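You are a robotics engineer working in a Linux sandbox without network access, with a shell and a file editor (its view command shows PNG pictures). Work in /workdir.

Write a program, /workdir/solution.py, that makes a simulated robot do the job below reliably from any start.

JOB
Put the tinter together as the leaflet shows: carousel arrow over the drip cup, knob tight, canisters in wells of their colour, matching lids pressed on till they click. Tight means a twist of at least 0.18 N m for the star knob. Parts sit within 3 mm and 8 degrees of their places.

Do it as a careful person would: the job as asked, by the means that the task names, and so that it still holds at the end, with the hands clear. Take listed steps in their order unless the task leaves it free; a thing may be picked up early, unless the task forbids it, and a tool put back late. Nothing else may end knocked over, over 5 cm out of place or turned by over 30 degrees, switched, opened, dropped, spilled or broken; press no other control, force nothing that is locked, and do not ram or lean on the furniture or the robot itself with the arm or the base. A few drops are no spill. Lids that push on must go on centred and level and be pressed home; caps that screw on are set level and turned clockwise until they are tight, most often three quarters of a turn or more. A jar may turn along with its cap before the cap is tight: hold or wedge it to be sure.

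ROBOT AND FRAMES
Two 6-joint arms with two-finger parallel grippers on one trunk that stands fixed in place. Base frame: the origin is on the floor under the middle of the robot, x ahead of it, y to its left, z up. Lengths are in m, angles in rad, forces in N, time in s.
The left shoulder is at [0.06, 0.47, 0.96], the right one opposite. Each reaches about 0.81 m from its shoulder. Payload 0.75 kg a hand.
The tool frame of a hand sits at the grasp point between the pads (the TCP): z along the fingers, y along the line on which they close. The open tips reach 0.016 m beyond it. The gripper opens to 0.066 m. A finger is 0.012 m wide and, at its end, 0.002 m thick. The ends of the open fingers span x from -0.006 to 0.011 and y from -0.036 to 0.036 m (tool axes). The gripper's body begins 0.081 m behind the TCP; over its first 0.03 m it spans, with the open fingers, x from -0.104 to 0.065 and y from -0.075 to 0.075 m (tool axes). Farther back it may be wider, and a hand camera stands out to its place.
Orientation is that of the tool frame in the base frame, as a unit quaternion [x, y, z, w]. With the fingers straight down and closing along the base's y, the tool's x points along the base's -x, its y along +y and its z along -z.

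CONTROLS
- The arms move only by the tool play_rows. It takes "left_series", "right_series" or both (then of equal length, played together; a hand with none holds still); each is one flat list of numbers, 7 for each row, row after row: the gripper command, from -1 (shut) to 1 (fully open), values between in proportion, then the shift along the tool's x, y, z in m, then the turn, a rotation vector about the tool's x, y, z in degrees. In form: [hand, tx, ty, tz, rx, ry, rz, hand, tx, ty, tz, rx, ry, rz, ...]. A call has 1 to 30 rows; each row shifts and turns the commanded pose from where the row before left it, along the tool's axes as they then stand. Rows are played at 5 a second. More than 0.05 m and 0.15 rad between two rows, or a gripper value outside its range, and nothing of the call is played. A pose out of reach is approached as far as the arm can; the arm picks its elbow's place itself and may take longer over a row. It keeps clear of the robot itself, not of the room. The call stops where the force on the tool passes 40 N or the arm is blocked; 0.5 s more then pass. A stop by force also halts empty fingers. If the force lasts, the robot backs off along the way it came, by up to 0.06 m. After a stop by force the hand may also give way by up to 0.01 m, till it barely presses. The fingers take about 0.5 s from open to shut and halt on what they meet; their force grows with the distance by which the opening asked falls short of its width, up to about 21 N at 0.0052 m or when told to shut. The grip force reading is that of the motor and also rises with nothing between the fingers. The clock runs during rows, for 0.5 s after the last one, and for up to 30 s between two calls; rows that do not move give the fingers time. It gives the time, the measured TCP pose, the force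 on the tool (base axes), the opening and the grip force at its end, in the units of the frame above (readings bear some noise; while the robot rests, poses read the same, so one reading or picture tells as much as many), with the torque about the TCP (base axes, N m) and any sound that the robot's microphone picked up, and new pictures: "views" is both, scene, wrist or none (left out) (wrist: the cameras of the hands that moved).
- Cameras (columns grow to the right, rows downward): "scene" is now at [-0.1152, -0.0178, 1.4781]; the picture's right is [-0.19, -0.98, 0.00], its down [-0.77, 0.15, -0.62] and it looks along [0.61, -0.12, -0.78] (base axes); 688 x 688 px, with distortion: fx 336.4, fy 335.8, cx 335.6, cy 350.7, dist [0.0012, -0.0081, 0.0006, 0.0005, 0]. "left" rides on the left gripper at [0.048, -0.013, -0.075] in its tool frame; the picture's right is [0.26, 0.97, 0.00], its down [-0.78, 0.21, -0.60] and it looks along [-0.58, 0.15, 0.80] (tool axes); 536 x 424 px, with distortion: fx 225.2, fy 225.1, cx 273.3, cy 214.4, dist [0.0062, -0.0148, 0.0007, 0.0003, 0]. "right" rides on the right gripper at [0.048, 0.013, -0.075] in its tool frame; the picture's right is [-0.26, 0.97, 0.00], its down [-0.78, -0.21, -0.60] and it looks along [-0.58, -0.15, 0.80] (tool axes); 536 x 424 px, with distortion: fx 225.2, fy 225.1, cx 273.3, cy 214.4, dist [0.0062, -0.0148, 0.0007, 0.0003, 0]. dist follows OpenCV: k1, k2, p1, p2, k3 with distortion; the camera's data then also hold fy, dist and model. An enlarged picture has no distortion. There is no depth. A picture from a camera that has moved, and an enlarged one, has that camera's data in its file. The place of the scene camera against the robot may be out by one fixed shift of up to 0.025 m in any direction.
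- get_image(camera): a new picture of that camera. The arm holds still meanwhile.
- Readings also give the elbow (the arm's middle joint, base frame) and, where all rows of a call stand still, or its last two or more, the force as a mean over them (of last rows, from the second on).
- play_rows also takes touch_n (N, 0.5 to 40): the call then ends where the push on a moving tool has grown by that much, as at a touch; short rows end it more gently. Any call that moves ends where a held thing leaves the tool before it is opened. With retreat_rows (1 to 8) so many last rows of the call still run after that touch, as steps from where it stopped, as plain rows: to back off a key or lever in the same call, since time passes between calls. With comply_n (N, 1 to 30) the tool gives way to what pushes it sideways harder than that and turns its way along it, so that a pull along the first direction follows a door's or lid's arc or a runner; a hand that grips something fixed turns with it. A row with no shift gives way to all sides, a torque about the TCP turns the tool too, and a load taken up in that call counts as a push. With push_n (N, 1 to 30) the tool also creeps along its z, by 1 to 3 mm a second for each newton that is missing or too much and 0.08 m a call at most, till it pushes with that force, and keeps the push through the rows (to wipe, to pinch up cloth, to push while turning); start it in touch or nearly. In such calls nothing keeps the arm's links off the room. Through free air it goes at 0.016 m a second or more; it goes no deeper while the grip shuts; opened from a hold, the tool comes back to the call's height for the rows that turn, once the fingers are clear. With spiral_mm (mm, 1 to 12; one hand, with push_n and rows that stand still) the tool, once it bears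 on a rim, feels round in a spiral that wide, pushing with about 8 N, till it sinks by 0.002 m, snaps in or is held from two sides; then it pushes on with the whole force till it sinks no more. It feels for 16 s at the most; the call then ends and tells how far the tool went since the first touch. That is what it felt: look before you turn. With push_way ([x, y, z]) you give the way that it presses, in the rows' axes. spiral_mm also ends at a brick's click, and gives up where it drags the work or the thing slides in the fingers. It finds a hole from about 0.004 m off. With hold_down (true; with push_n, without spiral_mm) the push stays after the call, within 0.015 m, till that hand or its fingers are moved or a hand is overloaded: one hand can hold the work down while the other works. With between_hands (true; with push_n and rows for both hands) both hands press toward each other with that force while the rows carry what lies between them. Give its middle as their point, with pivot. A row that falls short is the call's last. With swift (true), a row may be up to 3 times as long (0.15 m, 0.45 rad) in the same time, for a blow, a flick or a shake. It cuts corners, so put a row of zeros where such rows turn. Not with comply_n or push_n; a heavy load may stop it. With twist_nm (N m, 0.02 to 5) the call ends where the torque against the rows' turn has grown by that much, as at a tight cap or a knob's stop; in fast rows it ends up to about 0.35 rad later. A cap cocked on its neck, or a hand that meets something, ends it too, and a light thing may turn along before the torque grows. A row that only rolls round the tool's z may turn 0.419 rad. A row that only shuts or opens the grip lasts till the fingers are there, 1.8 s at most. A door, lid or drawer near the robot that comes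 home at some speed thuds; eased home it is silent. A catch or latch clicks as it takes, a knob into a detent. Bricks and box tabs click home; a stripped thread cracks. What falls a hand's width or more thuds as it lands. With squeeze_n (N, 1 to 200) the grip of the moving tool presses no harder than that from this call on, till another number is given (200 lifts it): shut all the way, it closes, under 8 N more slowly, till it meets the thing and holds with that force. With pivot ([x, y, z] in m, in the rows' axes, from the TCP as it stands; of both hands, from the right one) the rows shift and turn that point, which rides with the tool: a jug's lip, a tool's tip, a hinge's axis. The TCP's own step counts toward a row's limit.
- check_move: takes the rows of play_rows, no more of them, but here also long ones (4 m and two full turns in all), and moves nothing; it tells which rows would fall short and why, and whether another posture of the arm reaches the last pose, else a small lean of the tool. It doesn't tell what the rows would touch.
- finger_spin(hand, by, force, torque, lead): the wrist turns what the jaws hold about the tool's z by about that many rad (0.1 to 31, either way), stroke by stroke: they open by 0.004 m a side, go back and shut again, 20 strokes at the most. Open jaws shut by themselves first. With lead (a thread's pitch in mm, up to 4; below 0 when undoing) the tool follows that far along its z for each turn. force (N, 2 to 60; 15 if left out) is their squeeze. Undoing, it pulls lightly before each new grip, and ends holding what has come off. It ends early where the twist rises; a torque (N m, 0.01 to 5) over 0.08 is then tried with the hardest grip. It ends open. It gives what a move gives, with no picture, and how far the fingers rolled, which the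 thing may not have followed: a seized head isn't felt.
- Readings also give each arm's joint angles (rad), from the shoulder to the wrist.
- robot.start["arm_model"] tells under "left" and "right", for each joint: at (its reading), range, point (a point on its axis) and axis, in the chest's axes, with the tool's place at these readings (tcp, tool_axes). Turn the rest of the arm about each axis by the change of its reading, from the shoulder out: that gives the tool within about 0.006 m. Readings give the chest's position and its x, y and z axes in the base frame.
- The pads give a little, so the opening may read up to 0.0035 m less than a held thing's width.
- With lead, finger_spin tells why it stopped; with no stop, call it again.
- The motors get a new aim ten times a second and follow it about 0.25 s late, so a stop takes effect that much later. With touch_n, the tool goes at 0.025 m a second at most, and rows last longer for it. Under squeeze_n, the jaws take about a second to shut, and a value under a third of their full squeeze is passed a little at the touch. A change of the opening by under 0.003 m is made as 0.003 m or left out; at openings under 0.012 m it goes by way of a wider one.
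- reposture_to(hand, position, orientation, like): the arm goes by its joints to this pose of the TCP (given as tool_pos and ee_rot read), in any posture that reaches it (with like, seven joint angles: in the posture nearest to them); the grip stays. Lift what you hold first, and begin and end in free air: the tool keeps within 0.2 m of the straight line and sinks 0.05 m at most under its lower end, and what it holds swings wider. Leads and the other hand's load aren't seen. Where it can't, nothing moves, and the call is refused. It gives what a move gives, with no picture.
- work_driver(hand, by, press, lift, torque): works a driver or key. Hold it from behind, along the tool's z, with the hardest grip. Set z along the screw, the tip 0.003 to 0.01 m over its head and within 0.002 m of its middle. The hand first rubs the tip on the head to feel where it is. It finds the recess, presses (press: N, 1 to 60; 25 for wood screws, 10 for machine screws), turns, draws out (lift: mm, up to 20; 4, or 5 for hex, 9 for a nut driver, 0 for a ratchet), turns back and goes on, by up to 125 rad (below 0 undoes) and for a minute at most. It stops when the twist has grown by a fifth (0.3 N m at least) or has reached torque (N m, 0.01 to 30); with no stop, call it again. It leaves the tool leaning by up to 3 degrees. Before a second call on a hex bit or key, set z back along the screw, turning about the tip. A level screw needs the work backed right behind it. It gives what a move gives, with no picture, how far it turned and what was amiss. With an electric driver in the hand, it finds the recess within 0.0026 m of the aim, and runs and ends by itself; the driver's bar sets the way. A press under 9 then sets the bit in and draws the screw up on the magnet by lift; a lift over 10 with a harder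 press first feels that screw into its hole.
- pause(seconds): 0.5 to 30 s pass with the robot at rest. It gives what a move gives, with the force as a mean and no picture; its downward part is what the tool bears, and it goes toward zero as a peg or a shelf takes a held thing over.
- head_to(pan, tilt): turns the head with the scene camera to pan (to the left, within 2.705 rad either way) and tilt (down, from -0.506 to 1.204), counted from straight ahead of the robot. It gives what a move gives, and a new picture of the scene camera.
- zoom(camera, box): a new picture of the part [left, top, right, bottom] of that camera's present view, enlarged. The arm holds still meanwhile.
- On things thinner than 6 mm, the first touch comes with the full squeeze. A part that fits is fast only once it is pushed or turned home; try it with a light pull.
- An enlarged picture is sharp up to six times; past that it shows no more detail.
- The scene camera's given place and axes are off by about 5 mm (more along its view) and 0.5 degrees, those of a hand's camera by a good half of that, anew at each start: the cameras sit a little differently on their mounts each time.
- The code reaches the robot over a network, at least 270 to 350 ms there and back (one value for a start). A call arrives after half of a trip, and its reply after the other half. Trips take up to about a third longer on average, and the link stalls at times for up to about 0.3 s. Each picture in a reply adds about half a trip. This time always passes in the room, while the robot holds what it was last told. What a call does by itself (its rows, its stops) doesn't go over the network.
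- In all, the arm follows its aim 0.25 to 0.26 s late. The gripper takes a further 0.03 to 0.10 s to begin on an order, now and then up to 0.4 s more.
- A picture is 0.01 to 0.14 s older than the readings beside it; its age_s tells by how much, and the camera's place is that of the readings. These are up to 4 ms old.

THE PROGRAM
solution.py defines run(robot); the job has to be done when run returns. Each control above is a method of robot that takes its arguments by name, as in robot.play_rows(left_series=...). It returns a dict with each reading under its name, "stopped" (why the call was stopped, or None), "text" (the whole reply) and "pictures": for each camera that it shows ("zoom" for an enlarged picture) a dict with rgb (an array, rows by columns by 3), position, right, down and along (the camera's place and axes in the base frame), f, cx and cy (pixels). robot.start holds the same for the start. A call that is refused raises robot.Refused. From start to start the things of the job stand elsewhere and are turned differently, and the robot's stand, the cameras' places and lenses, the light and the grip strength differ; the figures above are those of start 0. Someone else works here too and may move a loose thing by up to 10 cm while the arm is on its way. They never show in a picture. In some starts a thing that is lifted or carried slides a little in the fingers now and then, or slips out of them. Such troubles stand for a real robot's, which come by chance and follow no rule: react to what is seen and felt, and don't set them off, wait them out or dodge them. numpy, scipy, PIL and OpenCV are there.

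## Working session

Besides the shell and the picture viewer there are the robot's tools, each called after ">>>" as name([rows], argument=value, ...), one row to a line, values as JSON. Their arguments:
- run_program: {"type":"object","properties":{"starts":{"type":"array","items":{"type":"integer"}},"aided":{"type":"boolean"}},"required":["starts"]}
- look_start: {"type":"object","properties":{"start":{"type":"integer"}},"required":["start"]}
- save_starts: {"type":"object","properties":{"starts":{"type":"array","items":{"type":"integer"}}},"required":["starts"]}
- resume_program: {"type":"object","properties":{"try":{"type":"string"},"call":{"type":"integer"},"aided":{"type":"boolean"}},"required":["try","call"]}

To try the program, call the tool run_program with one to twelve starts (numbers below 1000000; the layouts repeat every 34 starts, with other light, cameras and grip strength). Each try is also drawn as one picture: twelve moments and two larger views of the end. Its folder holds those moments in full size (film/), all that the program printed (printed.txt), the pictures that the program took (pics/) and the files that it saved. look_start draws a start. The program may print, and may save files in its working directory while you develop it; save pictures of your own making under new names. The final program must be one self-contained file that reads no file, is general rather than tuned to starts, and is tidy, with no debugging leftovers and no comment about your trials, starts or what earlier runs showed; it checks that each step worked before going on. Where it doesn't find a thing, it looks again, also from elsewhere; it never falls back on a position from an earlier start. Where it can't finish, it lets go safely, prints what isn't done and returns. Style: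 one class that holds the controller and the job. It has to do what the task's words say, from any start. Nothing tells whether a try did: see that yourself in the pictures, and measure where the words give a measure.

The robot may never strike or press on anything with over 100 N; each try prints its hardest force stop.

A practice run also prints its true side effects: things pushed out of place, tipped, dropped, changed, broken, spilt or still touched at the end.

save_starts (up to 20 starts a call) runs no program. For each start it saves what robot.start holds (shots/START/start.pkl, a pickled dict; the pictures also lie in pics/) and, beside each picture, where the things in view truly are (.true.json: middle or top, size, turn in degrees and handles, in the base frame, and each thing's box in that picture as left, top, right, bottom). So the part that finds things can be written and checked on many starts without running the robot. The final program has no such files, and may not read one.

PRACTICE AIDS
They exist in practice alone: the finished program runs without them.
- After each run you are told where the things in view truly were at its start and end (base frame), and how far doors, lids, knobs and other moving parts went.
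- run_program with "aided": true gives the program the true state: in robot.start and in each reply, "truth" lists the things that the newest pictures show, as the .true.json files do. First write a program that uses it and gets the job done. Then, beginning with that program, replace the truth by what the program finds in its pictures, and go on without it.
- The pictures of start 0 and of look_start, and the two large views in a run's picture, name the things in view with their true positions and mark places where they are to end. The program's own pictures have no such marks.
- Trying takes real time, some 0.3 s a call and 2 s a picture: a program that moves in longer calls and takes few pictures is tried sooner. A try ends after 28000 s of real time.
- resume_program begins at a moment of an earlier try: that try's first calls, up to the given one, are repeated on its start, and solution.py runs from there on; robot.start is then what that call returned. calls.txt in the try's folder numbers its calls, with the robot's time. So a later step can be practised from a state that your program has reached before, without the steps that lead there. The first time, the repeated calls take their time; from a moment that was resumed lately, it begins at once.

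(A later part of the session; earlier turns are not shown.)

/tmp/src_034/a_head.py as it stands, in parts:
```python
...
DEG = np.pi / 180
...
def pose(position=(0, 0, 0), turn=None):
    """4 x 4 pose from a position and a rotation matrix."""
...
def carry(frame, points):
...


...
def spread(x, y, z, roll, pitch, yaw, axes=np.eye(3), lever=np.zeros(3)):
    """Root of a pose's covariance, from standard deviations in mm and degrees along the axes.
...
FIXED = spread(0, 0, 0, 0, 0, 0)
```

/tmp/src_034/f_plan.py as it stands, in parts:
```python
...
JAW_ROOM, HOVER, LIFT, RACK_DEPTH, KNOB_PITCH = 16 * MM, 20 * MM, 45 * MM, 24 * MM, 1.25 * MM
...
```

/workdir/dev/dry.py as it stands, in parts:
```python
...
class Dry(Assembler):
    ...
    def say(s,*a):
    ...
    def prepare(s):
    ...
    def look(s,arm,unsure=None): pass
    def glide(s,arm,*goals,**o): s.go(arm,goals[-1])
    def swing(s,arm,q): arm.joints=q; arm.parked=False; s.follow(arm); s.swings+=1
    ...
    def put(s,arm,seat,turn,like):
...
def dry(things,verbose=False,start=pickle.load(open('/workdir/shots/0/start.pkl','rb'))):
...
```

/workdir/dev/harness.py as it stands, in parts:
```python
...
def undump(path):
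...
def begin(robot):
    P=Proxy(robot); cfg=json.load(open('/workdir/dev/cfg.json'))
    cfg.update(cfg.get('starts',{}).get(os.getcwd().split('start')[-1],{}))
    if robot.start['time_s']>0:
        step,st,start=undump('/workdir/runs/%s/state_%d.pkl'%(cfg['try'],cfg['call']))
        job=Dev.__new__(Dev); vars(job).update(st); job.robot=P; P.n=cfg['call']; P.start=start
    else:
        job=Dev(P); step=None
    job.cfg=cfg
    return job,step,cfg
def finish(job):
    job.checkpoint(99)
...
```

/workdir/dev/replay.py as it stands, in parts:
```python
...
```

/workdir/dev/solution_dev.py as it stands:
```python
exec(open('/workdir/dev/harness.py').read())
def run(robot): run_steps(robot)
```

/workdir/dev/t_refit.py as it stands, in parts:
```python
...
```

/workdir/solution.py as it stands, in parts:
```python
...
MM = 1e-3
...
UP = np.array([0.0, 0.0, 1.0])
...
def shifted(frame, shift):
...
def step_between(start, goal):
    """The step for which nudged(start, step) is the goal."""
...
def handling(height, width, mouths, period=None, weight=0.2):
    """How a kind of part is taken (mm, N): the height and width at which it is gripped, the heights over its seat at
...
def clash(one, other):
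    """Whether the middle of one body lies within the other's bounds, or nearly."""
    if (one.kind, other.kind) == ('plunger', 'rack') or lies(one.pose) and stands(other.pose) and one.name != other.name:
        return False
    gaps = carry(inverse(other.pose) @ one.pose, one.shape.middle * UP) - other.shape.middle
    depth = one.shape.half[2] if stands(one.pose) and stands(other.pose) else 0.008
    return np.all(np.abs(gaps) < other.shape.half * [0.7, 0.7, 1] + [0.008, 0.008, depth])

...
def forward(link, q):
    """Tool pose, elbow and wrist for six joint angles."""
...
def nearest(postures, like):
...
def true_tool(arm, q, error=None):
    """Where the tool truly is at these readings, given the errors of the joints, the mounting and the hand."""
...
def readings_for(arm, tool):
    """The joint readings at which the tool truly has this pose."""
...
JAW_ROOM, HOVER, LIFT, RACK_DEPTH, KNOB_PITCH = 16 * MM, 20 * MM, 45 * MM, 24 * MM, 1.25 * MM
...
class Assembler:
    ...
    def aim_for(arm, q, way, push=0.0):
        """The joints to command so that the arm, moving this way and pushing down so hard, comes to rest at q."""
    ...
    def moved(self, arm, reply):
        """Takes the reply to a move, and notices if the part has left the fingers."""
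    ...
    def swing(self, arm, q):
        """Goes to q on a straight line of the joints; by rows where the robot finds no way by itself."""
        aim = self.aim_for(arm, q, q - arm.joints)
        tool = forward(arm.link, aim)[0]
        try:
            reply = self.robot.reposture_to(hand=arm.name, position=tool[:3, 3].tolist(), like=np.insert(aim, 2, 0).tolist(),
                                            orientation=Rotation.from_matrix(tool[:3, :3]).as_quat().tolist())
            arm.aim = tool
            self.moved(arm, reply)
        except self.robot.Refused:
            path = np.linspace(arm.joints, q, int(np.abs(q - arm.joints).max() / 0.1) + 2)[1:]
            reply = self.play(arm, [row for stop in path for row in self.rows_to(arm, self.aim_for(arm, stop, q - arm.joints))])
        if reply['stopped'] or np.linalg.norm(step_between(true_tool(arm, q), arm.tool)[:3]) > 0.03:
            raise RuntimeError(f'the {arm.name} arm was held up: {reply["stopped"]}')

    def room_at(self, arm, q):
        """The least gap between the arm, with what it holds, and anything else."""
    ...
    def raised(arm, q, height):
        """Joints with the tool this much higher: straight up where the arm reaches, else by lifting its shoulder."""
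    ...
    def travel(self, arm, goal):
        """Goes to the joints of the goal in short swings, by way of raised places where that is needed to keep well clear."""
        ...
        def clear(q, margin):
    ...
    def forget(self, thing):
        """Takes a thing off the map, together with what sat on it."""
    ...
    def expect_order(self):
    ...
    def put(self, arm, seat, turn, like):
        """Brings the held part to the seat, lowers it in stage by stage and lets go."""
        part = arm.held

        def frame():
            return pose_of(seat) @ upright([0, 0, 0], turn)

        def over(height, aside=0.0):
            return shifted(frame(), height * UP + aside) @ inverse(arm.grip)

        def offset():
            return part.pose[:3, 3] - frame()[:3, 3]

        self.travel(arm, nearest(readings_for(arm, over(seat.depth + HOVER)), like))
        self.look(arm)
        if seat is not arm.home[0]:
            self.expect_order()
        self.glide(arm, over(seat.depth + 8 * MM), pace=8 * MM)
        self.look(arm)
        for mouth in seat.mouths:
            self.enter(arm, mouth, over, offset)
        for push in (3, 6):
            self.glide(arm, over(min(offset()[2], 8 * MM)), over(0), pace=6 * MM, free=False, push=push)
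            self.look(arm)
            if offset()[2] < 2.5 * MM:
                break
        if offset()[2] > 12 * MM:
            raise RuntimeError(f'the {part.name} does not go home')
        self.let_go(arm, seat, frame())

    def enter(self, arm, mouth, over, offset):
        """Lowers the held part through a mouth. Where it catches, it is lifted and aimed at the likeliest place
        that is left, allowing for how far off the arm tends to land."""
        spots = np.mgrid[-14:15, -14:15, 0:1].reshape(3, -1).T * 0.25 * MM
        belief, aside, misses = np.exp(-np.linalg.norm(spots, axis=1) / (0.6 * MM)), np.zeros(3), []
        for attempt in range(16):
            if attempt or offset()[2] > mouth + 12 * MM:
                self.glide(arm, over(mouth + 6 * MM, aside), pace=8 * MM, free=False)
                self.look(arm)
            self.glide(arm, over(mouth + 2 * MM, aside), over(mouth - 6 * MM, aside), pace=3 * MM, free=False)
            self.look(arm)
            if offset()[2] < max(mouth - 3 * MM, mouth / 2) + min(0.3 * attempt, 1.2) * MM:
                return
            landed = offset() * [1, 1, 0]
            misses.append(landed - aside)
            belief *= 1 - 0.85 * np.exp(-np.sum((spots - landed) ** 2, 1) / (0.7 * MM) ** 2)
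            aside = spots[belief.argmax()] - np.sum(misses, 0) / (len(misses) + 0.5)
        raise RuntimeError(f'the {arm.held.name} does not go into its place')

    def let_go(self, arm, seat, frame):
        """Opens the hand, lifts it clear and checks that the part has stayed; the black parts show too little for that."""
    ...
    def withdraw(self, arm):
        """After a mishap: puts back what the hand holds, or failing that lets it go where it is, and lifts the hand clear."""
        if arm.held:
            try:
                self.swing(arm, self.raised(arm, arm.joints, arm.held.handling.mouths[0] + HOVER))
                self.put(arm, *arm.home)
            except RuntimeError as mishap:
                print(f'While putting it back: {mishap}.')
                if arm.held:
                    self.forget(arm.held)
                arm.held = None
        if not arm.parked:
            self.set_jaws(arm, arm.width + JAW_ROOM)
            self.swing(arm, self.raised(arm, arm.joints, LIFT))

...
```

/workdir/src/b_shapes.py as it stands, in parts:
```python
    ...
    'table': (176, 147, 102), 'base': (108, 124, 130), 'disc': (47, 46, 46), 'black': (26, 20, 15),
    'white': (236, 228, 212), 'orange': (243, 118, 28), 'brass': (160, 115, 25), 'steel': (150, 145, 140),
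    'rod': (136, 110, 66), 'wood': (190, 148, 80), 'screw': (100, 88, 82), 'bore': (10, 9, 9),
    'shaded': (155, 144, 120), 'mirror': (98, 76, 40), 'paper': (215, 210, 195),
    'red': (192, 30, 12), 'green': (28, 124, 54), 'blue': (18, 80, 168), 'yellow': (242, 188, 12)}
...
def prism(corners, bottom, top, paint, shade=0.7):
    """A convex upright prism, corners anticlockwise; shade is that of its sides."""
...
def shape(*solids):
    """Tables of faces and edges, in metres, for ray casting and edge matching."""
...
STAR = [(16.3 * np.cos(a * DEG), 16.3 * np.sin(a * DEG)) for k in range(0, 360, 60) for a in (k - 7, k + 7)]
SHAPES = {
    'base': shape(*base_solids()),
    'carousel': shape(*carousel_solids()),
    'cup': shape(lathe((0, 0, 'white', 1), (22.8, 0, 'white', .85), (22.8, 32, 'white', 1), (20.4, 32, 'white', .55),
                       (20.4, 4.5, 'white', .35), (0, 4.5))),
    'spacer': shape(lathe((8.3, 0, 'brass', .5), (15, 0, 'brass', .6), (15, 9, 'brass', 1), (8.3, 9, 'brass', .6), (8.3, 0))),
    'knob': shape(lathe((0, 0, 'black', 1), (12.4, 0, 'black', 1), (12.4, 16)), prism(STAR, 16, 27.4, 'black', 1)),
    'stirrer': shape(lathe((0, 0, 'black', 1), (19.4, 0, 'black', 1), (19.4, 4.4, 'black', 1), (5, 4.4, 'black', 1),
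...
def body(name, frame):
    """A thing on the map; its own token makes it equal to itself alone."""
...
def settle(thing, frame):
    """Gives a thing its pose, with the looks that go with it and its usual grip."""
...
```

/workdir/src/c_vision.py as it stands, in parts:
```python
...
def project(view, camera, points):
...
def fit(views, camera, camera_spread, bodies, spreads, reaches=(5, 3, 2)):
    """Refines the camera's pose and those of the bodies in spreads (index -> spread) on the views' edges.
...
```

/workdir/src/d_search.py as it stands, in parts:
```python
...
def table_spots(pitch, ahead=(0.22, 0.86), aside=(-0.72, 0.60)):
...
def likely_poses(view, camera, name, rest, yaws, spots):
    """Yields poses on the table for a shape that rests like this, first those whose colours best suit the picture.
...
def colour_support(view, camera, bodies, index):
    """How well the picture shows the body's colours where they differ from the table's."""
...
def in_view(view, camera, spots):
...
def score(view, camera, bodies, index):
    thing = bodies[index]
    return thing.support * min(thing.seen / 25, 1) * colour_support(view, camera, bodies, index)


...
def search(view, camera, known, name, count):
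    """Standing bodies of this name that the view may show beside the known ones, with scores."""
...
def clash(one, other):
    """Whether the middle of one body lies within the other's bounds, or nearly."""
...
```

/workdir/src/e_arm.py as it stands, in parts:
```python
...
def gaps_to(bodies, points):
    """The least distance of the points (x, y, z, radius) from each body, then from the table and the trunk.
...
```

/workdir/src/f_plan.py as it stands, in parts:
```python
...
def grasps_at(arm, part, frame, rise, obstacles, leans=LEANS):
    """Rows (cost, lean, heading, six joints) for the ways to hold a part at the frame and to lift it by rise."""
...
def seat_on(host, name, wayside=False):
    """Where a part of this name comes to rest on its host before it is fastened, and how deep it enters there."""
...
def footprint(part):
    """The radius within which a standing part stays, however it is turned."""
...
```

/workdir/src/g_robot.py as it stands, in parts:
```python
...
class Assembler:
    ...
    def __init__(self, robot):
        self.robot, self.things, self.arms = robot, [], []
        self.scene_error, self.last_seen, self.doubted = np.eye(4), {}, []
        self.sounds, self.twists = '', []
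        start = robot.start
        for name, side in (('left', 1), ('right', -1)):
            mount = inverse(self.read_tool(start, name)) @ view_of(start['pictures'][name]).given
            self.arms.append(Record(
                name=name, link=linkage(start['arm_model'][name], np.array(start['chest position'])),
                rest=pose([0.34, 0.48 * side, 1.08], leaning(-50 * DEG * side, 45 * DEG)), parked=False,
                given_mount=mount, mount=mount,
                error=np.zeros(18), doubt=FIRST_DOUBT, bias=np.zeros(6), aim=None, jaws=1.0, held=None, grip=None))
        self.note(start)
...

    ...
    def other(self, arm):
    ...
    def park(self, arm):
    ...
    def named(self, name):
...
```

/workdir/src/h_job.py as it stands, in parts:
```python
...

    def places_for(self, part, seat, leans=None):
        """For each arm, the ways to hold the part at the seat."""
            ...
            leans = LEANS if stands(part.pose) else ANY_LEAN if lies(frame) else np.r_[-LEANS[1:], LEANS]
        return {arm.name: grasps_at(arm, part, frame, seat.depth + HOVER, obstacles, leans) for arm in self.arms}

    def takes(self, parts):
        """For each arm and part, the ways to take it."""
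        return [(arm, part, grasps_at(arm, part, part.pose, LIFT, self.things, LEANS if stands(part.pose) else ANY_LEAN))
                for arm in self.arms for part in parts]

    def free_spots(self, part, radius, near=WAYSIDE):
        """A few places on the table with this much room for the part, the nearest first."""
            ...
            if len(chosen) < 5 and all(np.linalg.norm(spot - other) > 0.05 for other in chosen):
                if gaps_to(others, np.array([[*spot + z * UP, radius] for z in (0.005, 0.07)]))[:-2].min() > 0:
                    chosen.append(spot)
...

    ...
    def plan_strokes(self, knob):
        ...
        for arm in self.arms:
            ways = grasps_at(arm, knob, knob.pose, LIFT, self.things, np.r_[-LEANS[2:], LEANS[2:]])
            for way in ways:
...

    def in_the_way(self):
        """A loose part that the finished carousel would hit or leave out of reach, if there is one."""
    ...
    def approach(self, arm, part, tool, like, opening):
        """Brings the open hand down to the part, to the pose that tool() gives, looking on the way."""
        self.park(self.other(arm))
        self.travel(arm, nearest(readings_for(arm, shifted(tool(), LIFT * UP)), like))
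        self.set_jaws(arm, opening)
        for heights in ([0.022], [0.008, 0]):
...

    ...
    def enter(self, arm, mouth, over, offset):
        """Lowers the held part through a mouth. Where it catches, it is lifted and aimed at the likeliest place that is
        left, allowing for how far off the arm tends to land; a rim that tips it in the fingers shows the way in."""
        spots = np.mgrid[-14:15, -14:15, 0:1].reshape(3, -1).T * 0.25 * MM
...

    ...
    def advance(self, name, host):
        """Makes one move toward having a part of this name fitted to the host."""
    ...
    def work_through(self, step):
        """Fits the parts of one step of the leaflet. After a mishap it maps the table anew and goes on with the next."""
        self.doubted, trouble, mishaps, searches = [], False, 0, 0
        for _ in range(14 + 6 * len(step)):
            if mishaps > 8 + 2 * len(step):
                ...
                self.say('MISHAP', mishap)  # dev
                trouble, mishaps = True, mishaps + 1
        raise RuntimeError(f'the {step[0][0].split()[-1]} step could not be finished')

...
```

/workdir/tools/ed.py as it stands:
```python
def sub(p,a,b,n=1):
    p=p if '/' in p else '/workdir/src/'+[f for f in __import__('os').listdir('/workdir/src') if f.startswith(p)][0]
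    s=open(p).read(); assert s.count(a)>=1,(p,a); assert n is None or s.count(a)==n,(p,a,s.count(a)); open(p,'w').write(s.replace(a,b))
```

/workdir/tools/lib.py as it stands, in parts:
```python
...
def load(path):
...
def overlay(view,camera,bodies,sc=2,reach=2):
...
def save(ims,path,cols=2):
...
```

```bash
cd /workdir && cat > dev/t_knob.py <<'EOF'
exec(open('/workdir/dev/harness.py').read())
import sys
name=sys.argv[1]; ims=[]
for f in sorted(glob.glob('/tmp/map_*.pkl')):
    view,cam,things=undump(f); k=[t for t in things if t.name==name][0]; known=[t for t in things if t is not k]
    k.shape=SHAPES[name]
    found=search(view,cam,known,name,1); b=max(found,key=lambda t:t.score,default=None)
    junk=[]
    for fr in islice(likely_poses(view,cam,name,np.eye(4),[None],in_view(view,cam,table_spots(.003))),8):
        t=body(name,fr)
        if any(clash(t,o) for o in things): continue
        fit([view],cam,FIXED,things+[t],{len(things):spread(3,3,0,0,0,5)},(6,3,2)); junk.append(score(view,cam,things+[t],len(things)))
    if b: print(f[9:-4],'seen',b.seen,'sup %.2f col %.2f score %.2f junk %.2f'%(b.support,colour_support(view,cam,known+[b],len(known)),b.score,max(junk,default=0)))
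    c=project(view,cam,carry(k.pose,k.shape.middle)).astype(int); H=30
    o=overlay(view,cam,known+[b or k],5); ims.append(o[5*(c[1]-H):5*(c[1]+H),5*(c[0]-H):5*(c[0]+H)])
save(ims[:12],'/tmp/m.jpg',6)
EOF
python dev/t_knob.py knob
```

```text
0 seen 16 sup 1.00 col 0.48 score 0.31 junk 0.00
102 seen 17 sup 1.00 col 0.45 score 0.30 junk 0.00
104 seen 15 sup 1.00 col 0.50 score 0.30 junk 0.00
105 seen 18 sup 0.94 col 0.48 score 0.33 junk 0.04
114 seen 17 sup 1.00 col 0.52 score 0.35 junk 0.00
115 seen 18 sup 1.00 col 0.43 score 0.31 junk 0.01
116 seen 17 sup 0.88 col 0.40 score 0.24 junk 0.00
117 seen 15 sup 1.00 col 0.39 score 0.24 junk 0.00
118 seen 16 sup 1.00 col 0.38 score 0.24 junk 0.00
119 seen 15 sup 1.00 col 0.47 score 0.28 junk 0.01
120 seen 15 sup 0.87 col 0.47 score 0.24 junk 0.01
139 seen 16 sup 1.00 col 0.44 score 0.28 junk 0.00
2 seen 17 sup 1.00 col 0.46 score 0.32 junk 0.00
208 seen 17 sup 0.88 col 0.39 score 0.23 junk 0.00
209 seen 18 sup 1.00 col 0.49 score 0.35 junk 0.05
210 seen 15 sup 1.00 col 0.31 score 0.19 junk 0.00
211 seen 15 sup 1.00 col 0.30 score 0.18 junk 0.00
212 seen 15 sup 0.87 col 0.47 score 0.24 junk 0.06
213 seen 18 sup 0.94 col 0.33 score 0.22 junk 0.01
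```

View /tmp/m.jpg

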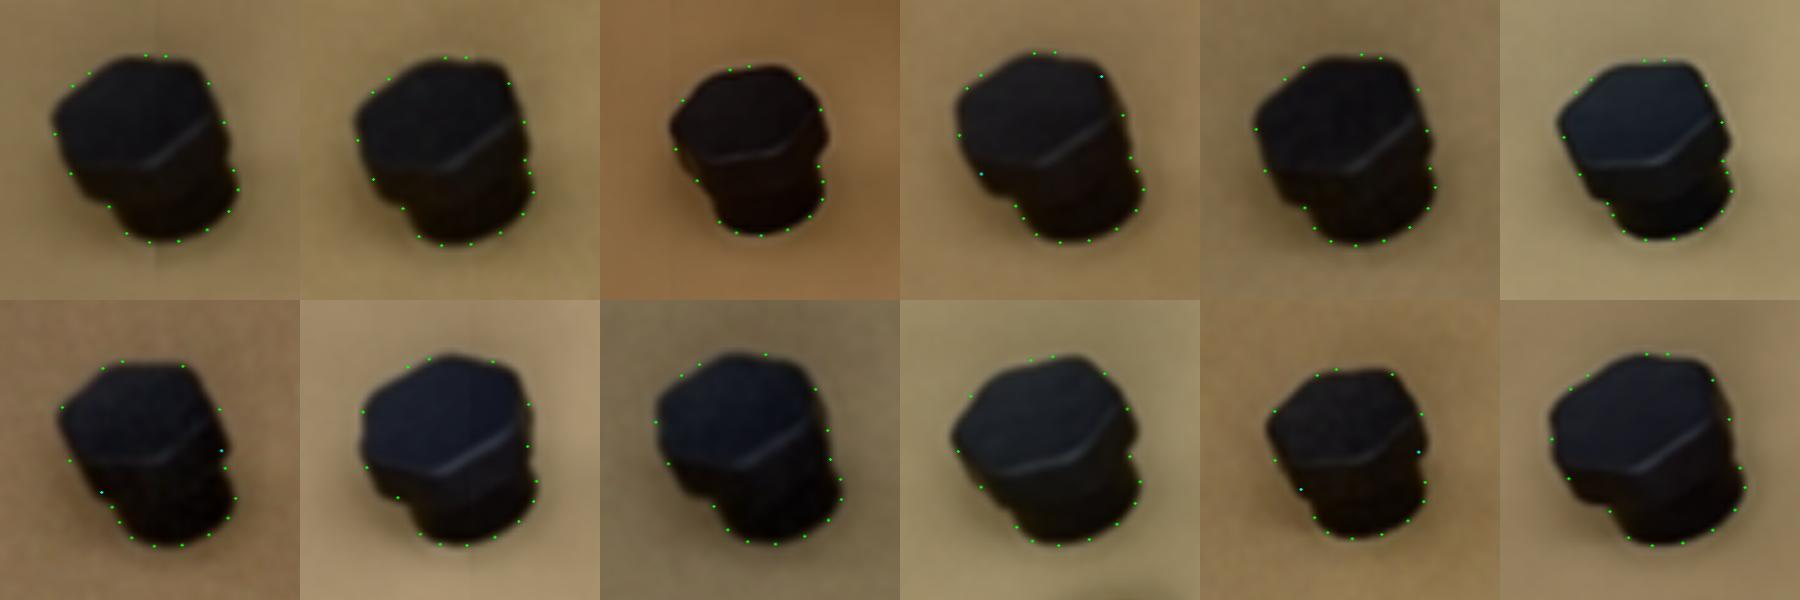

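```bash
cd /workdir && cat > /tmp/e3.py <<'EOF'
exec(open('/workdir/tools/ed.py').read())
sub('b_', "prism(STAR, 16, 27.4, 'black', 1))", "prism(STAR, 16, 27.4, 'slate', 0.65))")
sub('b_', "'paper': (215, 210, 195),", "'paper': (215, 210, 195), 'slate': (32, 31, 34),")
sub('b_', "'brass': (160, 115, 25)", "'brass': (185, 140, 22)")
sub('b_', "(15, 0, 'brass', .6), (15, 9, 'brass', 1), (8.3, 9, 'brass', .6), (8.3, 0))),", "(15, 0, 'brass', .6), (15, 9, 'brass', 1), (8.3, 9, 'brass', .25),\n                          (8.3, 0.2, 'table', .25), (0, 0.2))),")
sub('d_', "min(thing.seen / 25, 1)", "min(thing.seen / 20, 1)")
EOF
python /tmp/e3.py; python dev/t_knob.py knob | awk '{print $1,$7,$9,$11}' | tr '\n' ';'; echo; python dev/t_knob.py spacer| awk '{print $1,$3,$5,$7,$9,$11}' | tr '\n' ';'; python dev/t_refit.py 035_start212 035_start213 | grep -E "knob|spacer"
```

```text
0 0.57 0.46 0.12;102 0.54 0.44 0.12;105 0.59 0.43 0.11;114 0.53 0.40 0.16;115 0.71 0.58 0.08;116 0.58 0.44 0.09;117 0.66 0.49 0.10;118 0.62 0.49 0.08;119 0.66 0.49 0.11;120 0.54 0.35 0.14;139 0.69 0.58 0.09;2 0.50 0.38 0.16;208 0.57 0.41 0.07;209 0.48 0.39 0.13;210 0.55 0.44 0.07;211 0.41 0.33 0.06;212 0.57 0.43 0.12;213 0.56 0.46 0.06;
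0 43 0.79 0.54 0.43 0.04;102 43 0.77 0.54 0.41 0.02;104 42 0.74 0.52 0.39 0.02;105 41 0.83 0.51 0.42 0.02;114 41 0.80 0.54 0.43 0.01;115 41 0.76 0.53 0.40 0.02;116 43 0.77 0.54 0.41 0.03;117 41 0.71 0.53 0.38 0.02;118 43 0.79 0.53 0.42 0.02;119 41 0.73 0.50 0.37 0.01;120 41 0.76 0.52 0.39 0.04;139 43 0.70 0.51 0.36 0.02;2 43 0.84 0.56 0.47 0.02;208 43 0.84 0.56 0.47 0.02;209 43 0.74 0.54 0.40 0.01;210 43 0.81 0.54 0.44 0.03;211 43 0.86 0.52 0.45 0.02;212 43 0.74 0.53 0.40 0.03;213 41 0.83 0.55 0.46 0.03;212 178 spacer 55 0.62 -> 0.62 [0.3 0.5 -63.6] 
212 180 spacer 73 0.59 -> 0.56 [0.1 0.0 -18.3] 
212 209 knob 24 0.50 -> 1.00 [-0.0 -0.1 254.3] 
212 211 knob 30 0.37 -> 1.00 [-0.0 0.1 228.3] 
212 234 knob 24 0.21 -> 1.00 [-1.7 1.1 241.7] 
213 107 spacer 71 0.56 -> 0.58 [-0.0 -0.0 -3.7] 
213 132 knob 20 0.00 -> 0.00 [-7.6 9.4 916.2] 
```

```bash
cd /workdir && cat > /tmp/e3.py <<'EOF'
exec(open('/workdir/tools/ed.py').read())
sub('b_', "prism(STAR, 16, 27.4, 'slate', 0.65))", "prism(STAR, 16, 27.4, 'black', 1))")
sub('b_', " 'slate': (32, 31, 34),", "")
sub('d_', "min(thing.seen / 20, 1)", "min(thing.seen / 17, 1)")
sub('h_', '''        self.travel(arm, nearest(readings_for(arm, over(seat.depth + HOVER)), like))
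        self.look(arm)
        if seat is not arm.home[0]:
            self.expect_order()
        self.glide(arm, over(seat.depth + 8 * MM), pace=8 * MM)
        self.look(arm)
        for mouth in seat.mouths:
            self.enter(arm, mouth, over, offset)
        for push in (3, 6):
            self.glide(arm, over(min(offset()[2], 8 * MM)), over(0), pace=6 * MM, free=False, push=push)
            self.look(arm)
            self.say('  seen', step_between(frame(), part.pose) * 1e3)  # dev
            if offset()[2] < 2.5 * MM:
                break
        if offset()[2] > 12 * MM:
            raise RuntimeError(f'the {part.name} does not go home')
        self.let_go(arm, seat, frame())

    def enter(self, arm, mouth, over, offset):
        """Lowers the held part through a mouth. Where it catches,''', '''        self.travel(arm, nearest(readings_for(arm, over(seat.depth + HOVER)), like))
        self.look(arm)
        if seat is not arm.home[0]:
            self.expect_order()
        self.glide(arm, over(seat.depth + 8 * MM), pace=8 * MM)
        self.look(arm)
        entered = all(self.enter(arm, mouth, over, offset) for mouth in seat.mouths)
        for push in (3, 6) if entered else ():
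            self.glide(arm, over(min(offset()[2], 8 * MM)), over(0), pace=6 * MM, free=False, push=push)
            self.look(arm)
            self.say('  seen', step_between(frame(), part.pose) * 1e3)  # dev
            if offset()[2] < 2.5 * MM:
                break
        if not entered or offset()[2] > 12 * MM:
            self.glide(arm, over(seat.depth + HOVER), pace=0.012, free=False)
            raise RuntimeError(f'the {part.name} does not go into its place')
        self.let_go(arm, seat, frame())

    def enter(self, arm, mouth, over, offset):
        """Lowers the held part through a mouth; tells if it went in. Where it catches,''')
sub('h_', '''it is lifted and aimed at the likeliest place that is
        left, allowing for how far off the arm tends to land; a rim that tips it in the fingers shows the way in."""''', '''it is lifted and aimed at the
        likeliest place that is left, allowing for how far off the arm tends to land and for the way a rim has tipped it."""''')
sub('h_', '''min(0.3 * attempt, 1.2) * MM:
                return
''', '''min(0.3 * attempt, 1.2) * MM:
                return True
''')
sub('h_', '''        raise RuntimeError(f'the {arm.held.name} does not go into its place')
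''', '''        return False
''')
sub('h_', '''        """After a mishap: puts back what the hand holds, or failing that lets it go where it is, and lifts the hand clear."""
        if arm.held:
            try:
                self.swing(arm, self.raised(arm, arm.joints, arm.held.handling.mouths[0] + HOVER))
                self.put(arm, *arm.home)
            except RuntimeError as mishap:
                print(f'While putting it back: {mishap}.')
                self.say('MISHAP', 'in withdrawing', mishap)  # dev
                if arm.held:
                    self.forget(arm.held)
                arm.held = None
        if not arm.parked:''', '''        """After a mishap: puts back what the hand holds, or failing that sets it down where it is, and lifts the hand clear."""
        if arm.held:
            try:
                self.put(arm, *arm.home)
            except RuntimeError as mishap:
                print(f'While putting it back: {mishap}.')
                self.say('MISHAP', 'in withdrawing', mishap)  # dev
        if arm.held:
            with suppress(RuntimeError):
                for _ in range(8):
                    self.glide(arm, shifted(arm.tool, -max(self.room_at(arm, arm.joints), 0) * UP), free=False)
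        if arm.held:
            self.forget(arm.held)
            arm.held = None
        if not arm.parked:''')
sub('g_', '''        if reply['stopped'] or np.linalg.norm(step_between(true_tool(arm, q), arm.tool)[:3]) > 0.03:
            raise RuntimeError(f'the {arm.name} arm was held up: {reply["stopped"]}')
''', '''        if not reply['stopped'] and lag() > 0.03:
            reply = self.moved(arm, self.robot.pause(seconds=2))
        if reply['stopped'] or lag() > 0.03:
            raise RuntimeError(f'the {arm.name} arm was held up: {reply["stopped"]}')
''')
sub('g_', '''        aim = self.aim_for(arm, q, q - arm.joints)
        tool = forward(arm.link, aim)[0]
''', '''        def lag():
            return np.linalg.norm(true_tool(arm, q)[:3, 3] - arm.tool[:3, 3])

        aim = self.aim_for(arm, q, q - arm.joints)
        tool = forward(arm.link, aim)[0]
''')
EOF
python /tmp/e3.py; python dev/t_knob.py knob | awk '{print $1,$9,$11}' | tr '\n' ';'
echo '{"until":2}' > dev/cfg.json; cp dev/solution_dev.py solution.py; python dev/dry.py 3 7 | cut -c1-300
```

```text
0 0.46 0.00;102 0.45 0.00;104 0.44 0.00;105 0.45 0.06;114 0.52 0.00;115 0.43 0.02;116 0.35 0.00;117 0.35 0.00;118 0.36 0.00;119 0.41 0.02;120 0.36 0.02;139 0.42 0.00;2 0.46 0.00;208 0.34 0.00;209 0.49 0.08;210 0.28 0.00;211 0.26 0.00;212 0.36 0.09;213 0.31 0.02;3 z_start139
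The tinter is assembled.
   moves 24 swings 175 tight travels 0 high 3 52s [('blue lid', 2.5, 'way'), ('stroke90', 1.6, 'final'), ('green lid', 2.5, 'way'), ('plunger', 2.2, 'way')]
7 z_start211
Trouble: the left arm has no free way.
    MISHAP the left arm has no free way
Trouble: the left arm has no free way.
    MISHAP the left arm has no free way
Trouble: the left arm has no free way.
    MISHAP the left arm has no free way
Trouble: the left arm has no free way.
    MISHAP the left arm has no free way
Trouble: the left arm has no free way.
    MISHAP the left arm has no free way
Trouble: the left arm has no free way.
    MISHAP the left arm has no free way
Trouble: the left arm has no free way.
    MISHAP the left arm has no free way
Trouble: the left arm has no free way.
    MISHAP the left arm has no free way
Trouble: the left arm has no free way.
    MISHAP the left arm has no free way
Trouble: the left arm has no free way.
    MISHAP the left arm has no free way
Trouble: the left arm has no free way.
    MISHAP the left arm has no free way
Giving up: the carousel step could not be finished.
Not done: carousel on the base, spacer on the carousel, knob on the base, green canister on the carousel, red canister on the carousel, blue canister on the carousel, yellow canister on the carousel, stirrer on the green canister, stirrer on the red canister, stirrer on the blue canister, stirrer on
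   moves 12 swings 56 tight travels 0 high 0 343s [('carousel', 1.4, 'way'), ('carousel', 1.4, 'way'), ('carousel', 1.4, 'way'), ('carousel', 1.4, 'way'), ('carousel', 1.4, 'way'), ('carousel', 1.4, 'way'), ('carousel', 1.4, 'way'), ('carousel', 1.4, 'way'), ('carousel', 1.4, 'way'), ('carousel', 1.
```

```bash
cd /workdir && cat > dev/t_way.py <<'EOF'
import sys
_n=__name__; __name__='x'; exec(open('/workdir/dev/dry.py').read()); __name__=_n
np.set_printoptions(precision=3,suppress=True,linewidth=200)
M=pickle.load(open('/workdir/dev/maps.pkl','rb')); start=pickle.load(open('/workdir/shots/0/start.pkl','rb'))
R=type('R',(),dict(start=start,Refused=KeyError)); j=Dry(R); j.trav=[]; j.mv=[]; j.swings=0; j.verbose=True
j.things=[body(*b) for b in M['z_start211']]; j.prepare(); j.doubted=[]
print([(t.name,t.pose[:2,3]) for t in j.things])
j.advance('cup','base')
tr=j.travel
def travel(arm,goal):
    try: tr(arm,goal)
    except RuntimeError:
        print('FAIL',arm.joints,goal,j.room_at(arm,arm.joints),j.room_at(arm,goal))
        for a,b in ((0,0),(.08,.08),(.13,.13),(.2,.2)):
            st=[arm.joints,j.raised(arm,arm.joints,a),j.raised(arm,goal,b),goal]
            print(a,[np.round([j.room_at(arm,q)*1e3 for q in np.linspace(p,r,8)]) for p,r in zip(st,st[1:])])
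        raise
j.travel=travel
j.advance('carousel','base')
EOF
python dev/t_way.py 2>&1 | cut -c1-900
```

```text
      travel 0.05 0 0
      travel 0.05 0 0
[('carousel', array([0.497, 0.104])), ('base', array([ 0.554, -0.099])), ('leaflet', array([0.661, 0.018])), ('green canister', array([ 0.359, -0.302])), ('red canister', array([ 0.419, -0.399])), ('blue canister', array([ 0.375, -0.479])), ('yellow canister', array([ 0.336, -0.185])), ('green lid', array([ 0.543, -0.425])), ('red lid', array([ 0.456, -0.3  ])), ('blue lid', array([ 0.536, -0.267])), ('yellow lid', array([ 0.551, -0.506])), ('cup', array([0.366, 0.294])), ('stirrer', array([ 0.642, -0.253])), ('stirrer', array([ 0.629, -0.409])), ('stirrer', array([ 0.66 , -0.472])), ('stirrer', array([ 0.635, -0.338])), ('plunger', array([ 0.756, -0.312])), ('plunger', array([ 0.753, -0.362])), ('plunger', array([ 0.75 , -0.412])), ('plunger', array([ 0.759, -0.262])), ('knob', array([0.574, 0.278])), ('spacer', array([0.509, 0.328]))]
    cup left lean/heading [40.0 260.0] 320.00 cost 1.24 1.89 final
      travel 0.05 0 0
      travel 0.05 0.04 0.08
    carousel left lean/heading [30.0 240.0] 240.00 cost 1.37 1.20 [0.0 0.0 1.0 300.0 120.0 740.0]
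      travel 0.05 0.04 0.04
FAIL [0.505 0.936 0.973 0.549 1.283 1.392] [0.731 0.462 2.016 0.876 0.649 1.242] 0.039000000000000264 -0.023900471483217556
0 [array([39., 39., 39., 39., 39., 39., 39., 39.]), array([ 39.,  39.,  36.,  33.,  29.,  26.,   6., -24.]), array([-24., -24., -24., -24., -24., -24., -24., -24.])]
0.08 [array([39., 50., 50., 50., 50., 50., 50., 50.]), array([50., 50., 50., 50., 50., 37.,  7., -5.]), array([ -5., -16., -23., -23., -23., -23., -24., -24.])]
0.13 [array([39., 50., 49., 48., 50., 50., 50., 50.]), array([50., 50., 50., 50., 50., 50., 50., 45.]), array([ 45.,  27.,   9.,  -9., -22., -22., -23., -24.])]
0.2 [array([39., 48., 44., 50., 50., 50., 50., 50.]), array([50., 50., 50., 50., 50., 50., 50., 50.]), array([ 50.,  50.,  50.,  29.,   2., -20., -21., -24.])]
Traceback (most recent call last):
  File "/workdir/dev/t_way.py", line 19, in <module>
    j.advance('carousel','base')
    ~~~~~~~~~^^^^^^^^^^^^^^^^^^^
  File "all.py", line 1789, in advance
    return self.make(moves or self.plan_room(parts[0]))
           ~~~~~~~~~^^^^^^^^^^^^^^^^^^^^^^^^^^^^^^^^^^^
  File "all.py", line 1703, in make
    self.put(move.arm, move.seat, move.put[2] - move.take[2], move.put[3:])
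    ~~~~~~~~^^^^^^^^^^^^^^^^^^^^^^^^^^^^^^^^^^^^^^^^^^^^^^^^^^^^^^^^^^^^^^^
  File "<string>", line 31, in put
  File "/workdir/dev/t_way.py", line 11, in travel
    try: tr(arm,goal)
         ~~^^^^^^^^^^
  File "all.py", line 1268, in travel
    raise RuntimeError(f'the {arm.name} arm has no free way')
RuntimeError: the left arm has no free way
```

```bash
cd /workdir && cat > /tmp/e4.py <<'EOF'
exec(open('/workdir/tools/ed.py').read())
sub('h_', "if gaps_to(others, np.array([[*spot + z * UP, radius] for z in (0.005, 0.07)]))[:-2].min() > 0:", "if np.delete(gaps_to(others, np.array([[*spot + z * UP, radius] for z in (0.005, 0.07)])), -2).min() >= 0:")
sub('h_', '''    def places_for(self''', '''    def grasps(self, *setting):
        """As grasps_at; postures like those that have just led to a mishap cost more."""
        ways = grasps_at(*setting)
        for q in self.shunned:
            ways[:, 0] += 1.5 * np.exp(-np.sum((ways[:, 3:] - q) ** 2, 1) / 0.3)
        return ways

    def places_for(self''')
sub('h_', "return {arm.name: grasps_at(arm, part, frame", "return {arm.name: self.grasps(arm, part, frame")
sub('h_', "return [(arm, part, grasps_at(arm, part, part.pose", "return [(arm, part, self.grasps(arm, part, part.pose")
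sub('h_', "ways = grasps_at(arm, knob, knob.pose", "ways = self.grasps(arm, knob, knob.pose")
sub('h_', '''        self.park(self.other(arm))
        self.travel(arm, nearest(readings_for(arm, shifted(tool(), LIFT * UP)), like))
''', '''        self.postures.append(like)
        self.park(self.other(arm))
        self.travel(arm, nearest(readings_for(arm, shifted(tool(), LIFT * UP)), like))
''')
sub('h_', '''        self.travel(arm, nearest(readings_for(arm, over(seat.depth + HOVER)), like))
        self.look(arm)
        if seat is not''', '''        self.postures.append(like)
        self.travel(arm, nearest(readings_for(arm, over(seat.depth + HOVER)), like))
        self.look(arm)
        if seat is not''')
sub('h_', '''        self.park(self.other(arm))
        self.travel(arm, nearest(readings_for(arm, over(seat.depth + HOVER)), move.put[3:]))
''', '''        self.postures.append(move.put[3:])
        self.park(self.other(arm))
        self.travel(arm, nearest(readings_for(arm, over(seat.depth + HOVER)), move.put[3:]))
''')
sub('h_', "        self.doubted, trouble, mishaps, searches = [], False, 0, 0\n", "        self.doubted, self.shunned, trouble, mishaps, searches = [], [], False, 0, 0\n")
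sub('h_', '''                trouble, mishaps = True, mishaps + 1
''', '''                self.shunned += self.postures[-1:]
                trouble, mishaps = True, mishaps + 1
''')
sub('g_', "        self.sounds, self.twists = '', []\n", "        self.sounds, self.twists, self.postures, self.shunned = '', [], [], []\n")
EOF
python /tmp/e4.py; python - <<'EOF'
s=open('/workdir/dev/harness.py').read()
s=s.replace("vars(job).update(st); job.robot=P;","vars(job).update({'postures':[],'shunned':[],**st}); job.robot=P;")
s=s.replace("    job.cfg=cfg\n","    job.cfg=cfg\n    for t in job.things: settle(t,t.pose)\n")
open('/workdir/dev/harness.py','w').write(s)
EOF
(python dev/dry.py 0 1 2 3 4 5 6 7 8 > /tmp/dry_a.txt 2>&1 &); python dev/dry.py 9 10 11 12 13 14 15 16 17 18 2>&1 | cut -c1-300; cut -c1-300 /tmp/dry_a.txt
```

```text
9 z_start213
The tinter is assembled.
   moves 25 swings 178 tight travels 0 high 1 46s [('red lid', 2.6, 'way'), ('carousel', 5.2, 'final'), ('stroke70', 1.6, 'final'), ('stirrer', 1.1, 'way'), ('green lid', 1.7, 'way'), ('plunger', 2.4, 'way')]
10 runs/009_start112
The tinter is assembled.
   moves 27 swings 206 tight travels 0 high 3 64s [('red lid', 3.6, 'way'), ('blue lid', 2.0, 'way'), ('stirrer', 1.5, 'way'), ('carousel', 7.5, 'final'), ('stroke70', 1.7, 'final'), ('green canister', 1.2, 'way'), ('green lid', 1.8, 'way'), ('plunger', 2.3, 'way')]
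11 runs/009_start113
The tinter is assembled.
   moves 27 swings 193 tight travels 0 high 2 58s [('carousel', 1.0, 'way'), ('blue lid', 2.0, 'way'), ('spacer', 1.6, 'way'), ('knob', 1.3, 'way'), ('stroke120', 1.4, 'final'), ('green canister', 1.5, 'way'), ('plunger', 1.8, 'way')]
12 z_start114
The tinter is assembled.
   moves 27 swings 180 tight travels 0 high 2 57s [('cup', 1.1, 'way'), ('carousel', 5.2, 'way'), ('blue lid', 2.0, 'way'), ('stirrer', 1.2, 'way'), ('spacer', 1.6, 'way'), ('knob', 0.9, 'way'), ('stroke120', 1.1, 'final'), ('plunger', 4.1, 'final')]
13 z_start115
The tinter is assembled.
   moves 25 swings 177 tight travels 0 high 5 49s [('blue lid', 2.3, 'way'), ('stroke80', 1.9, 'final'), ('stirrer', 1.1, 'way'), ('green lid', 2.0, 'way'), ('plunger', 2.4, 'way')]
14 z_start116
The tinter is assembled.
   moves 24 swings 180 tight travels 0 high 2 50s [('red lid', 2.4, 'way'), ('carousel', 8.4, 'final'), ('stroke90', 1.7, 'final'), ('green lid', 1.9, 'way'), ('plunger', 2.2, 'way')]
15 z_start117
The tinter is assembled.
   moves 26 swings 176 tight travels 0 high 2 62s [('carousel', 1.0, 'way'), ('blue lid', 3.7, 'way'), ('stirrer', 1.2, 'way'), ('spacer', 1.6, 'way'), ('knob', 0.9, 'way'), ('stroke120', 1.2, 'final'), ('plunger', 4.9, 'final')]
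16 z_start118
The tinter is assembled.
   moves 26 swings 179 tight travels 0 high 2 54s [('carousel', 1.0, 'way'), ('blue lid', 2.7, 'way'), ('stirrer', 1.2, 'way'), ('spacer', 1.6, 'way'), ('knob', 0.9, 'way'), ('stroke120', 1.2, 'final'), ('plunger', 4.7, 'final')]
17 z_start119
The tinter is assembled.
   moves 24 swings 175 tight travels 0 high 1 55s [('blue lid', 2.1, 'way'), ('carousel', 8.6, 'final'), ('stroke80', 1.6, 'final'), ('green lid', 1.7, 'way'), ('plunger', 2.3, 'way')]
18 z_start120
The tinter is assembled.
   moves 24 swings 181 tight travels 0 high 2 53s [('blue lid', 2.5, 'way'), ('carousel', 10.0, 'final'), ('stroke80', 1.6, 'final'), ('green lid', 1.7, 'way'), ('plunger', 2.3, 'way')]
0 z_start102
The tinter is assembled.
   moves 25 swings 177 tight travels 0 high 4 49s [('carousel', 1.1, 'way'), ('stirrer', 1.2, 'way'), ('spacer', 1.6, 'way'), ('knob', 1.0, 'way'), ('stroke120', 1.4, 'final'), ('plunger', 4.7, 'final')]
1 runs/008_start103
The tinter is assembled.
   moves 28 swings 190 tight travels 0 high 2 56s [('carousel', 1.0, 'way'), ('green canister', 1.1, 'way'), ('blue lid', 1.9, 'way'), ('spacer', 1.6, 'way'), ('knob', 1.6, 'way'), ('stroke110', 1.4, 'final'), ('green canister', 1.2, 'way'), ('plunger', 2.1, 'way'), ('plunger', 4.4, 'final')]
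2 z_start2
The tinter is assembled.
   moves 26 swings 172 tight travels 0 high 2 53s [('carousel', 1.0, 'way'), ('blue lid', 2.2, 'way'), ('stirrer', 1.2, 'way'), ('spacer', 1.6, 'way'), ('knob', 1.3, 'way'), ('stroke120', 1.2, 'final'), ('plunger', 5.3, 'final')]
3 z_start139
The tinter is assembled.
   moves 24 swings 175 tight travels 0 high 3 48s [('blue lid', 2.5, 'way'), ('stroke90', 1.6, 'final'), ('green lid', 2.5, 'way'), ('plunger', 2.2, 'way')]
4 z_start208
The tinter is assembled.
   moves 25 swings 179 tight travels 0 high 2 55s [('yellow canister', 1.2, 'way'), ('blue lid', 2.7, 'way'), ('carousel', 8.7, 'final'), ('stroke70', 1.6, 'final'), ('green canister', 4.5, 'final'), ('stirrer', 4.1, 'final'), ('green lid', 1.7, 'way'), ('plunger', 2.3, 'way')]
5 z_start209
The tinter is assembled.
   moves 24 swings 165 tight travels 0 high 1 48s [('blue lid', 2.5, 'way'), ('carousel', 5.5, 'final'), ('spacer', 1.6, 'way'), ('knob', 1.2, 'way'), ('stroke120', 1.3, 'final'), ('plunger', 5.0, 'final')]
6 z_start210
The tinter is assembled.
   moves 24 swings 174 tight travels 0 high 0 50s [('blue lid', 3.1, 'way'), ('carousel', 8.5, 'final'), ('stroke80', 1.6, 'final'), ('green lid', 1.7, 'way'), ('plunger', 2.2, 'way')]
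7 z_start211
The tinter is assembled.
   moves 25 swings 172 tight travels 0 high 4 46s [('carousel', 1.0, 'way'), ('spacer', 1.6, 'way'), ('knob', 0.9, 'way'), ('stroke110', 1.2, 'final'), ('green lid', 4.2, 'final'), ('plunger', 1.9, 'way'), ('plunger', 4.2, 'final')]
8 z_start212
Trouble: no hand can bring the part to its place.
    MISHAP no hand can bring the part to its place
Trouble: no hand can bring the part to its place.
    MISHAP no hand can bring the part to its place
Trouble: no hand can bring the part to its place.
    MISHAP no hand can bring the part to its place
Trouble: no hand can bring the part to its place.
    MISHAP no hand can bring the part to its place
Trouble: no hand can bring the part to its place.
    MISHAP no hand can bring the part to its place
Trouble: no hand can bring the part to its place.
    MISHAP no hand can bring the part to its place
Trouble: no hand can bring the part to its place.
    MISHAP no hand can bring the part to its place
Trouble: no hand can bring the part to its place.
    MISHAP no hand can bring the part to its place
Trouble: no hand can bring the part to its place.
    MISHAP no hand can bring the part to its place
Trouble: no hand can bring the part to its place.
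    MISHAP no hand can bring the part to its place
Trouble: no hand can bring the part to its place.
    MISHAP no hand can bring the part to its place
Giving up: the carousel step could not be finished.
Not done: carousel on the base, spacer on the carousel, knob on the base, green canister on the carousel, red canister on the carousel, blue canister on the carousel, yellow canister on the carousel, stirrer on the green canister, stirrer on the red canister, stirrer on the blue canister, stirrer on
   moves 2 swings 16 tight travels 0 high 0 57s [('carousel', 1.0, 'way')]
```

```bash
cd /workdir && sed -i "s/z_start211/z_start212/" dev/t_way.py && cat >> dev/t_way.py <<'EOF'
car=j.named('carousel')[0]; print(car.pose); seat=seat_on(j.named('base')[0],'carousel')
for a,_,w in j.takes([car]): print(a.name,'takes',[(round(x[0],1),round(x[1]/DEG),round(x[2]/DEG)) for x in w.tolist() if x[0]<30][:60])
for a,w in j.places_for(car,seat).items(): print(a,'puts',[(round(x[0],1),round(x[1]/DEG),round(x[2]/DEG)) for x in w.tolist() if x[0]<30])
print(j.in_the_way() and j.in_the_way().name)
p=j.in_the_way()
if p: print(p.pose[:2,3],j.free_spots(p,footprint(p)+.045,p.pose[:2,3]),[len(w) for _,_,w in j.takes([p])])
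EOF
python dev/t_way.py 2>&1 | cut -c1-1100
```

```text
      travel 0.05 0 0
      travel 0.05 0 0
[('carousel', array([0.439, 0.125])), ('base', array([ 0.529, -0.099])), ('leaflet', array([0.654, 0.059])), ('green canister', array([ 0.425, -0.221])), ('red canister', array([ 0.313, -0.356])), ('blue canister', array([ 0.388, -0.444])), ('yellow canister', array([ 0.308, -0.209])), ('green lid', array([ 0.51 , -0.426])), ('red lid', array([ 0.493, -0.338])), ('blue lid', array([ 0.524, -0.219])), ('yellow lid', array([ 0.516, -0.535])), ('cup', array([0.329, 0.319])), ('stirrer', array([ 0.603, -0.294])), ('stirrer', array([ 0.606, -0.221])), ('stirrer', array([ 0.606, -0.393])), ('stirrer', array([ 0.604, -0.485])), ('plunger', array([ 0.744, -0.308])), ('plunger', array([ 0.76 , -0.355])), ('plunger', array([ 0.727, -0.261])), ('plunger', array([ 0.71 , -0.214])), ('knob', array([0.585, 0.356])), ('spacer', array([0.485, 0.348]))]
    cup left lean/heading [40.0 240.0] 320.00 cost 1.30 1.73 final
      travel 0.05 0 0
      travel 0.05 0.04 0.13
    carousel left lean/heading [30.0 240.0] -120.00 cost 1.00 0.96 [0.0 0.0 1.0 360.0 100.0 740.0]
      travel 0.05 0.04 0.04
      travel 0.05 0 0
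[[ 0.985  0.174  0.     0.36 ]
 [-0.174  0.985  0.     0.1  ]
 [ 0.     0.     1.     0.74 ]
 [ 0.     0.     0.     1.   ]]
left takes [(2.3, 0, 0), (2.3, 0, 10), (2.3, 0, 20), (2.3, 0, 30), (2.3, 0, 40), (2.3, 0, 50), (2.3, 0, 60), (2.3, 0, 70), (2.3, 0, 80), (2.3, 0, 90), (2.3, 0, 100), (2.3, 0, 110), (2.3, 0, 120), (2.3, 0, 130), (2.3, 0, 140), (2.3, 0, 150), (2.3, 0, 160), (2.3, 0, 170), (2.3, 0, 180), (2.3, 0, 190), (2.3, 0, 200), (2.3, 0, 210), (2.3, 0, 220), (2.3, 0, 230), (2.3, 0, 240), (2.3, 0, 250), (2.3, 0, 260), (2.3, 0, 270), (2.3, 0, 280), (2.4, 0, 290), (2.4, 0, 300), (4.7, 0, 310), (3.2, 0, 330), (2.4, 0, 340), (2.4, 0, 350), (1.7, 10, 0), (3.6, 10, 0), (1.6, 10, 10), (2.6, 10, 10), (1.6, 10, 20), (2.4, 10, 20), (1.6, 10, 30), (2.3, 10, 30), (1.6, 10, 40), (2.3, 10, 40), (1.6, 10, 50), (2.3, 10, 50), (1.6, 10, 60), (2.5, 10, 60), (1.6, 10, 70), (3.1, 10, 70), (1.6, 10, 80), (4.5, 10, 80), (1.6, 10, 90), (1.6, 10, 100), (1.6, 10, 110), (1.6, 10, 120), (1.6, 10, 130), (1.6, 10, 140), (1.6, 10, 150)]
right takes [(15.8, 20, 30), (16.0, 20, 30), (9.1, 20, 40), (9.5, 20, 40), (7.2, 20, 50), (8.6, 20, 50), (6.5, 20, 60), (7.2, 20, 80), (6.7, 20, 90), (7.8, 20, 100), (8.4, 20, 100), (10.0, 20, 110), (10.3, 20, 110), (2.6, 30, 60), (3.1, 30, 60), (2.5, 30, 80), (2.7, 30, 90), (2.8, 30, 90), (3.5, 30, 100), (3.6, 30, 100), (5.1, 30, 110), (5.1, 30, 110), (7.7, 30, 120), (7.8, 30, 120), (2.3, 40, 60), (2.4, 40, 60), (2.0, 40, 80), (2.0, 40, 80), (1.5, 40, 90), (1.5, 40, 90), (2.0, 40, 100), (2.0, 40, 100), (3.1, 40, 110), (3.1, 40, 110), (5.3, 40, 120), (5.3, 40, 120)]
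left puts [(24.5, 50, 290), (24.6, 50, 290), (21.4, 50, 300), (21.4, 50, 300), (21.5, 50, 320), (21.5, 50, 320), (24.9, 50, 330), (25.0, 50, 330), (29.6, 60, 280), (29.6, 60, 280), (22.4, 60, 290), (22.4, 60, 290), (21.9, 60, 300), (21.9, 60, 300), (21.2, 60, 320), (21.2, 60, 320), (22.7, 60, 330), (22.7, 60, 330)]
right puts [(2.7, 10, 0), (2.4, 10, 10), (2.3, 10, 20), (4.2, 10, 30), (2.6, 10, 50), (2.3, 10, 60), (2.5, 10, 70), (2.9, 10, 80), (3.7, 10, 90), (6.2, 10, 340), (9.3, 10, 340), (3.4, 10, 350), (1.4, 20, 0), (1.7, 20, 0), (1.4, 20, 10), (2.0, 20, 10), (1.4, 20, 20), (2.2, 20, 30), (1.6, 20, 50), (1.4, 20, 60), (3.6, 20, 60), (1.4, 20, 70), (1.9, 20, 70), (1.4, 20, 80), (1.6, 20, 80), (1.6, 20, 90), (1.7, 20, 90), (2.3, 20, 100), (2.4, 20, 100), (4.3, 20, 110), (4.5, 20, 110), (3.3, 20, 330), (3.5, 20, 330), (2.0, 20, 340), (2.1, 20, 340), (1.5, 20, 350), (1.7, 20, 350), (1.2, 30, 0), (1.3, 30, 0), (1.2, 30, 10), (1.3, 30, 10), (1.3, 30, 20), (1.4, 30, 20), (1.5, 30, 30), (1.3, 30, 50), (2.5, 30, 50), (1.3, 30, 60), (1.4, 30, 60), (1.2, 30, 70), (1.3, 30, 70), (1.2, 30, 80), (1.3, 30, 80), (1.2, 30, 90), (1.3, 30, 90), (1.5, 30, 100), (1.6, 30, 100), (3.0, 30, 110), (3.1, 30, 110), (2.2, 30, 330), (2.3, 30, 330), (1.3, 30, 340), (1.3, 30, 340), (1.2, 30, 350), (1.3, 30, 350), (1.4, 40, 0), (1.4, 40, 0), (1.4, 40, 10), (1.4, 40, 10), (1.5, 40, 20), (1.5, 40, 20), (1.9, 40, 30), (2.0, 4
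green canister
[ 0.425 -0.221] [array([0.54, 0.2 , 0.74]), array([0.38, 0.32, 0.74]), array([0.32, 0.32, 0.74]), array([0.38, 0.38, 0.74]), array([0.32, 0.38, 0.74])] [0, 286]
```

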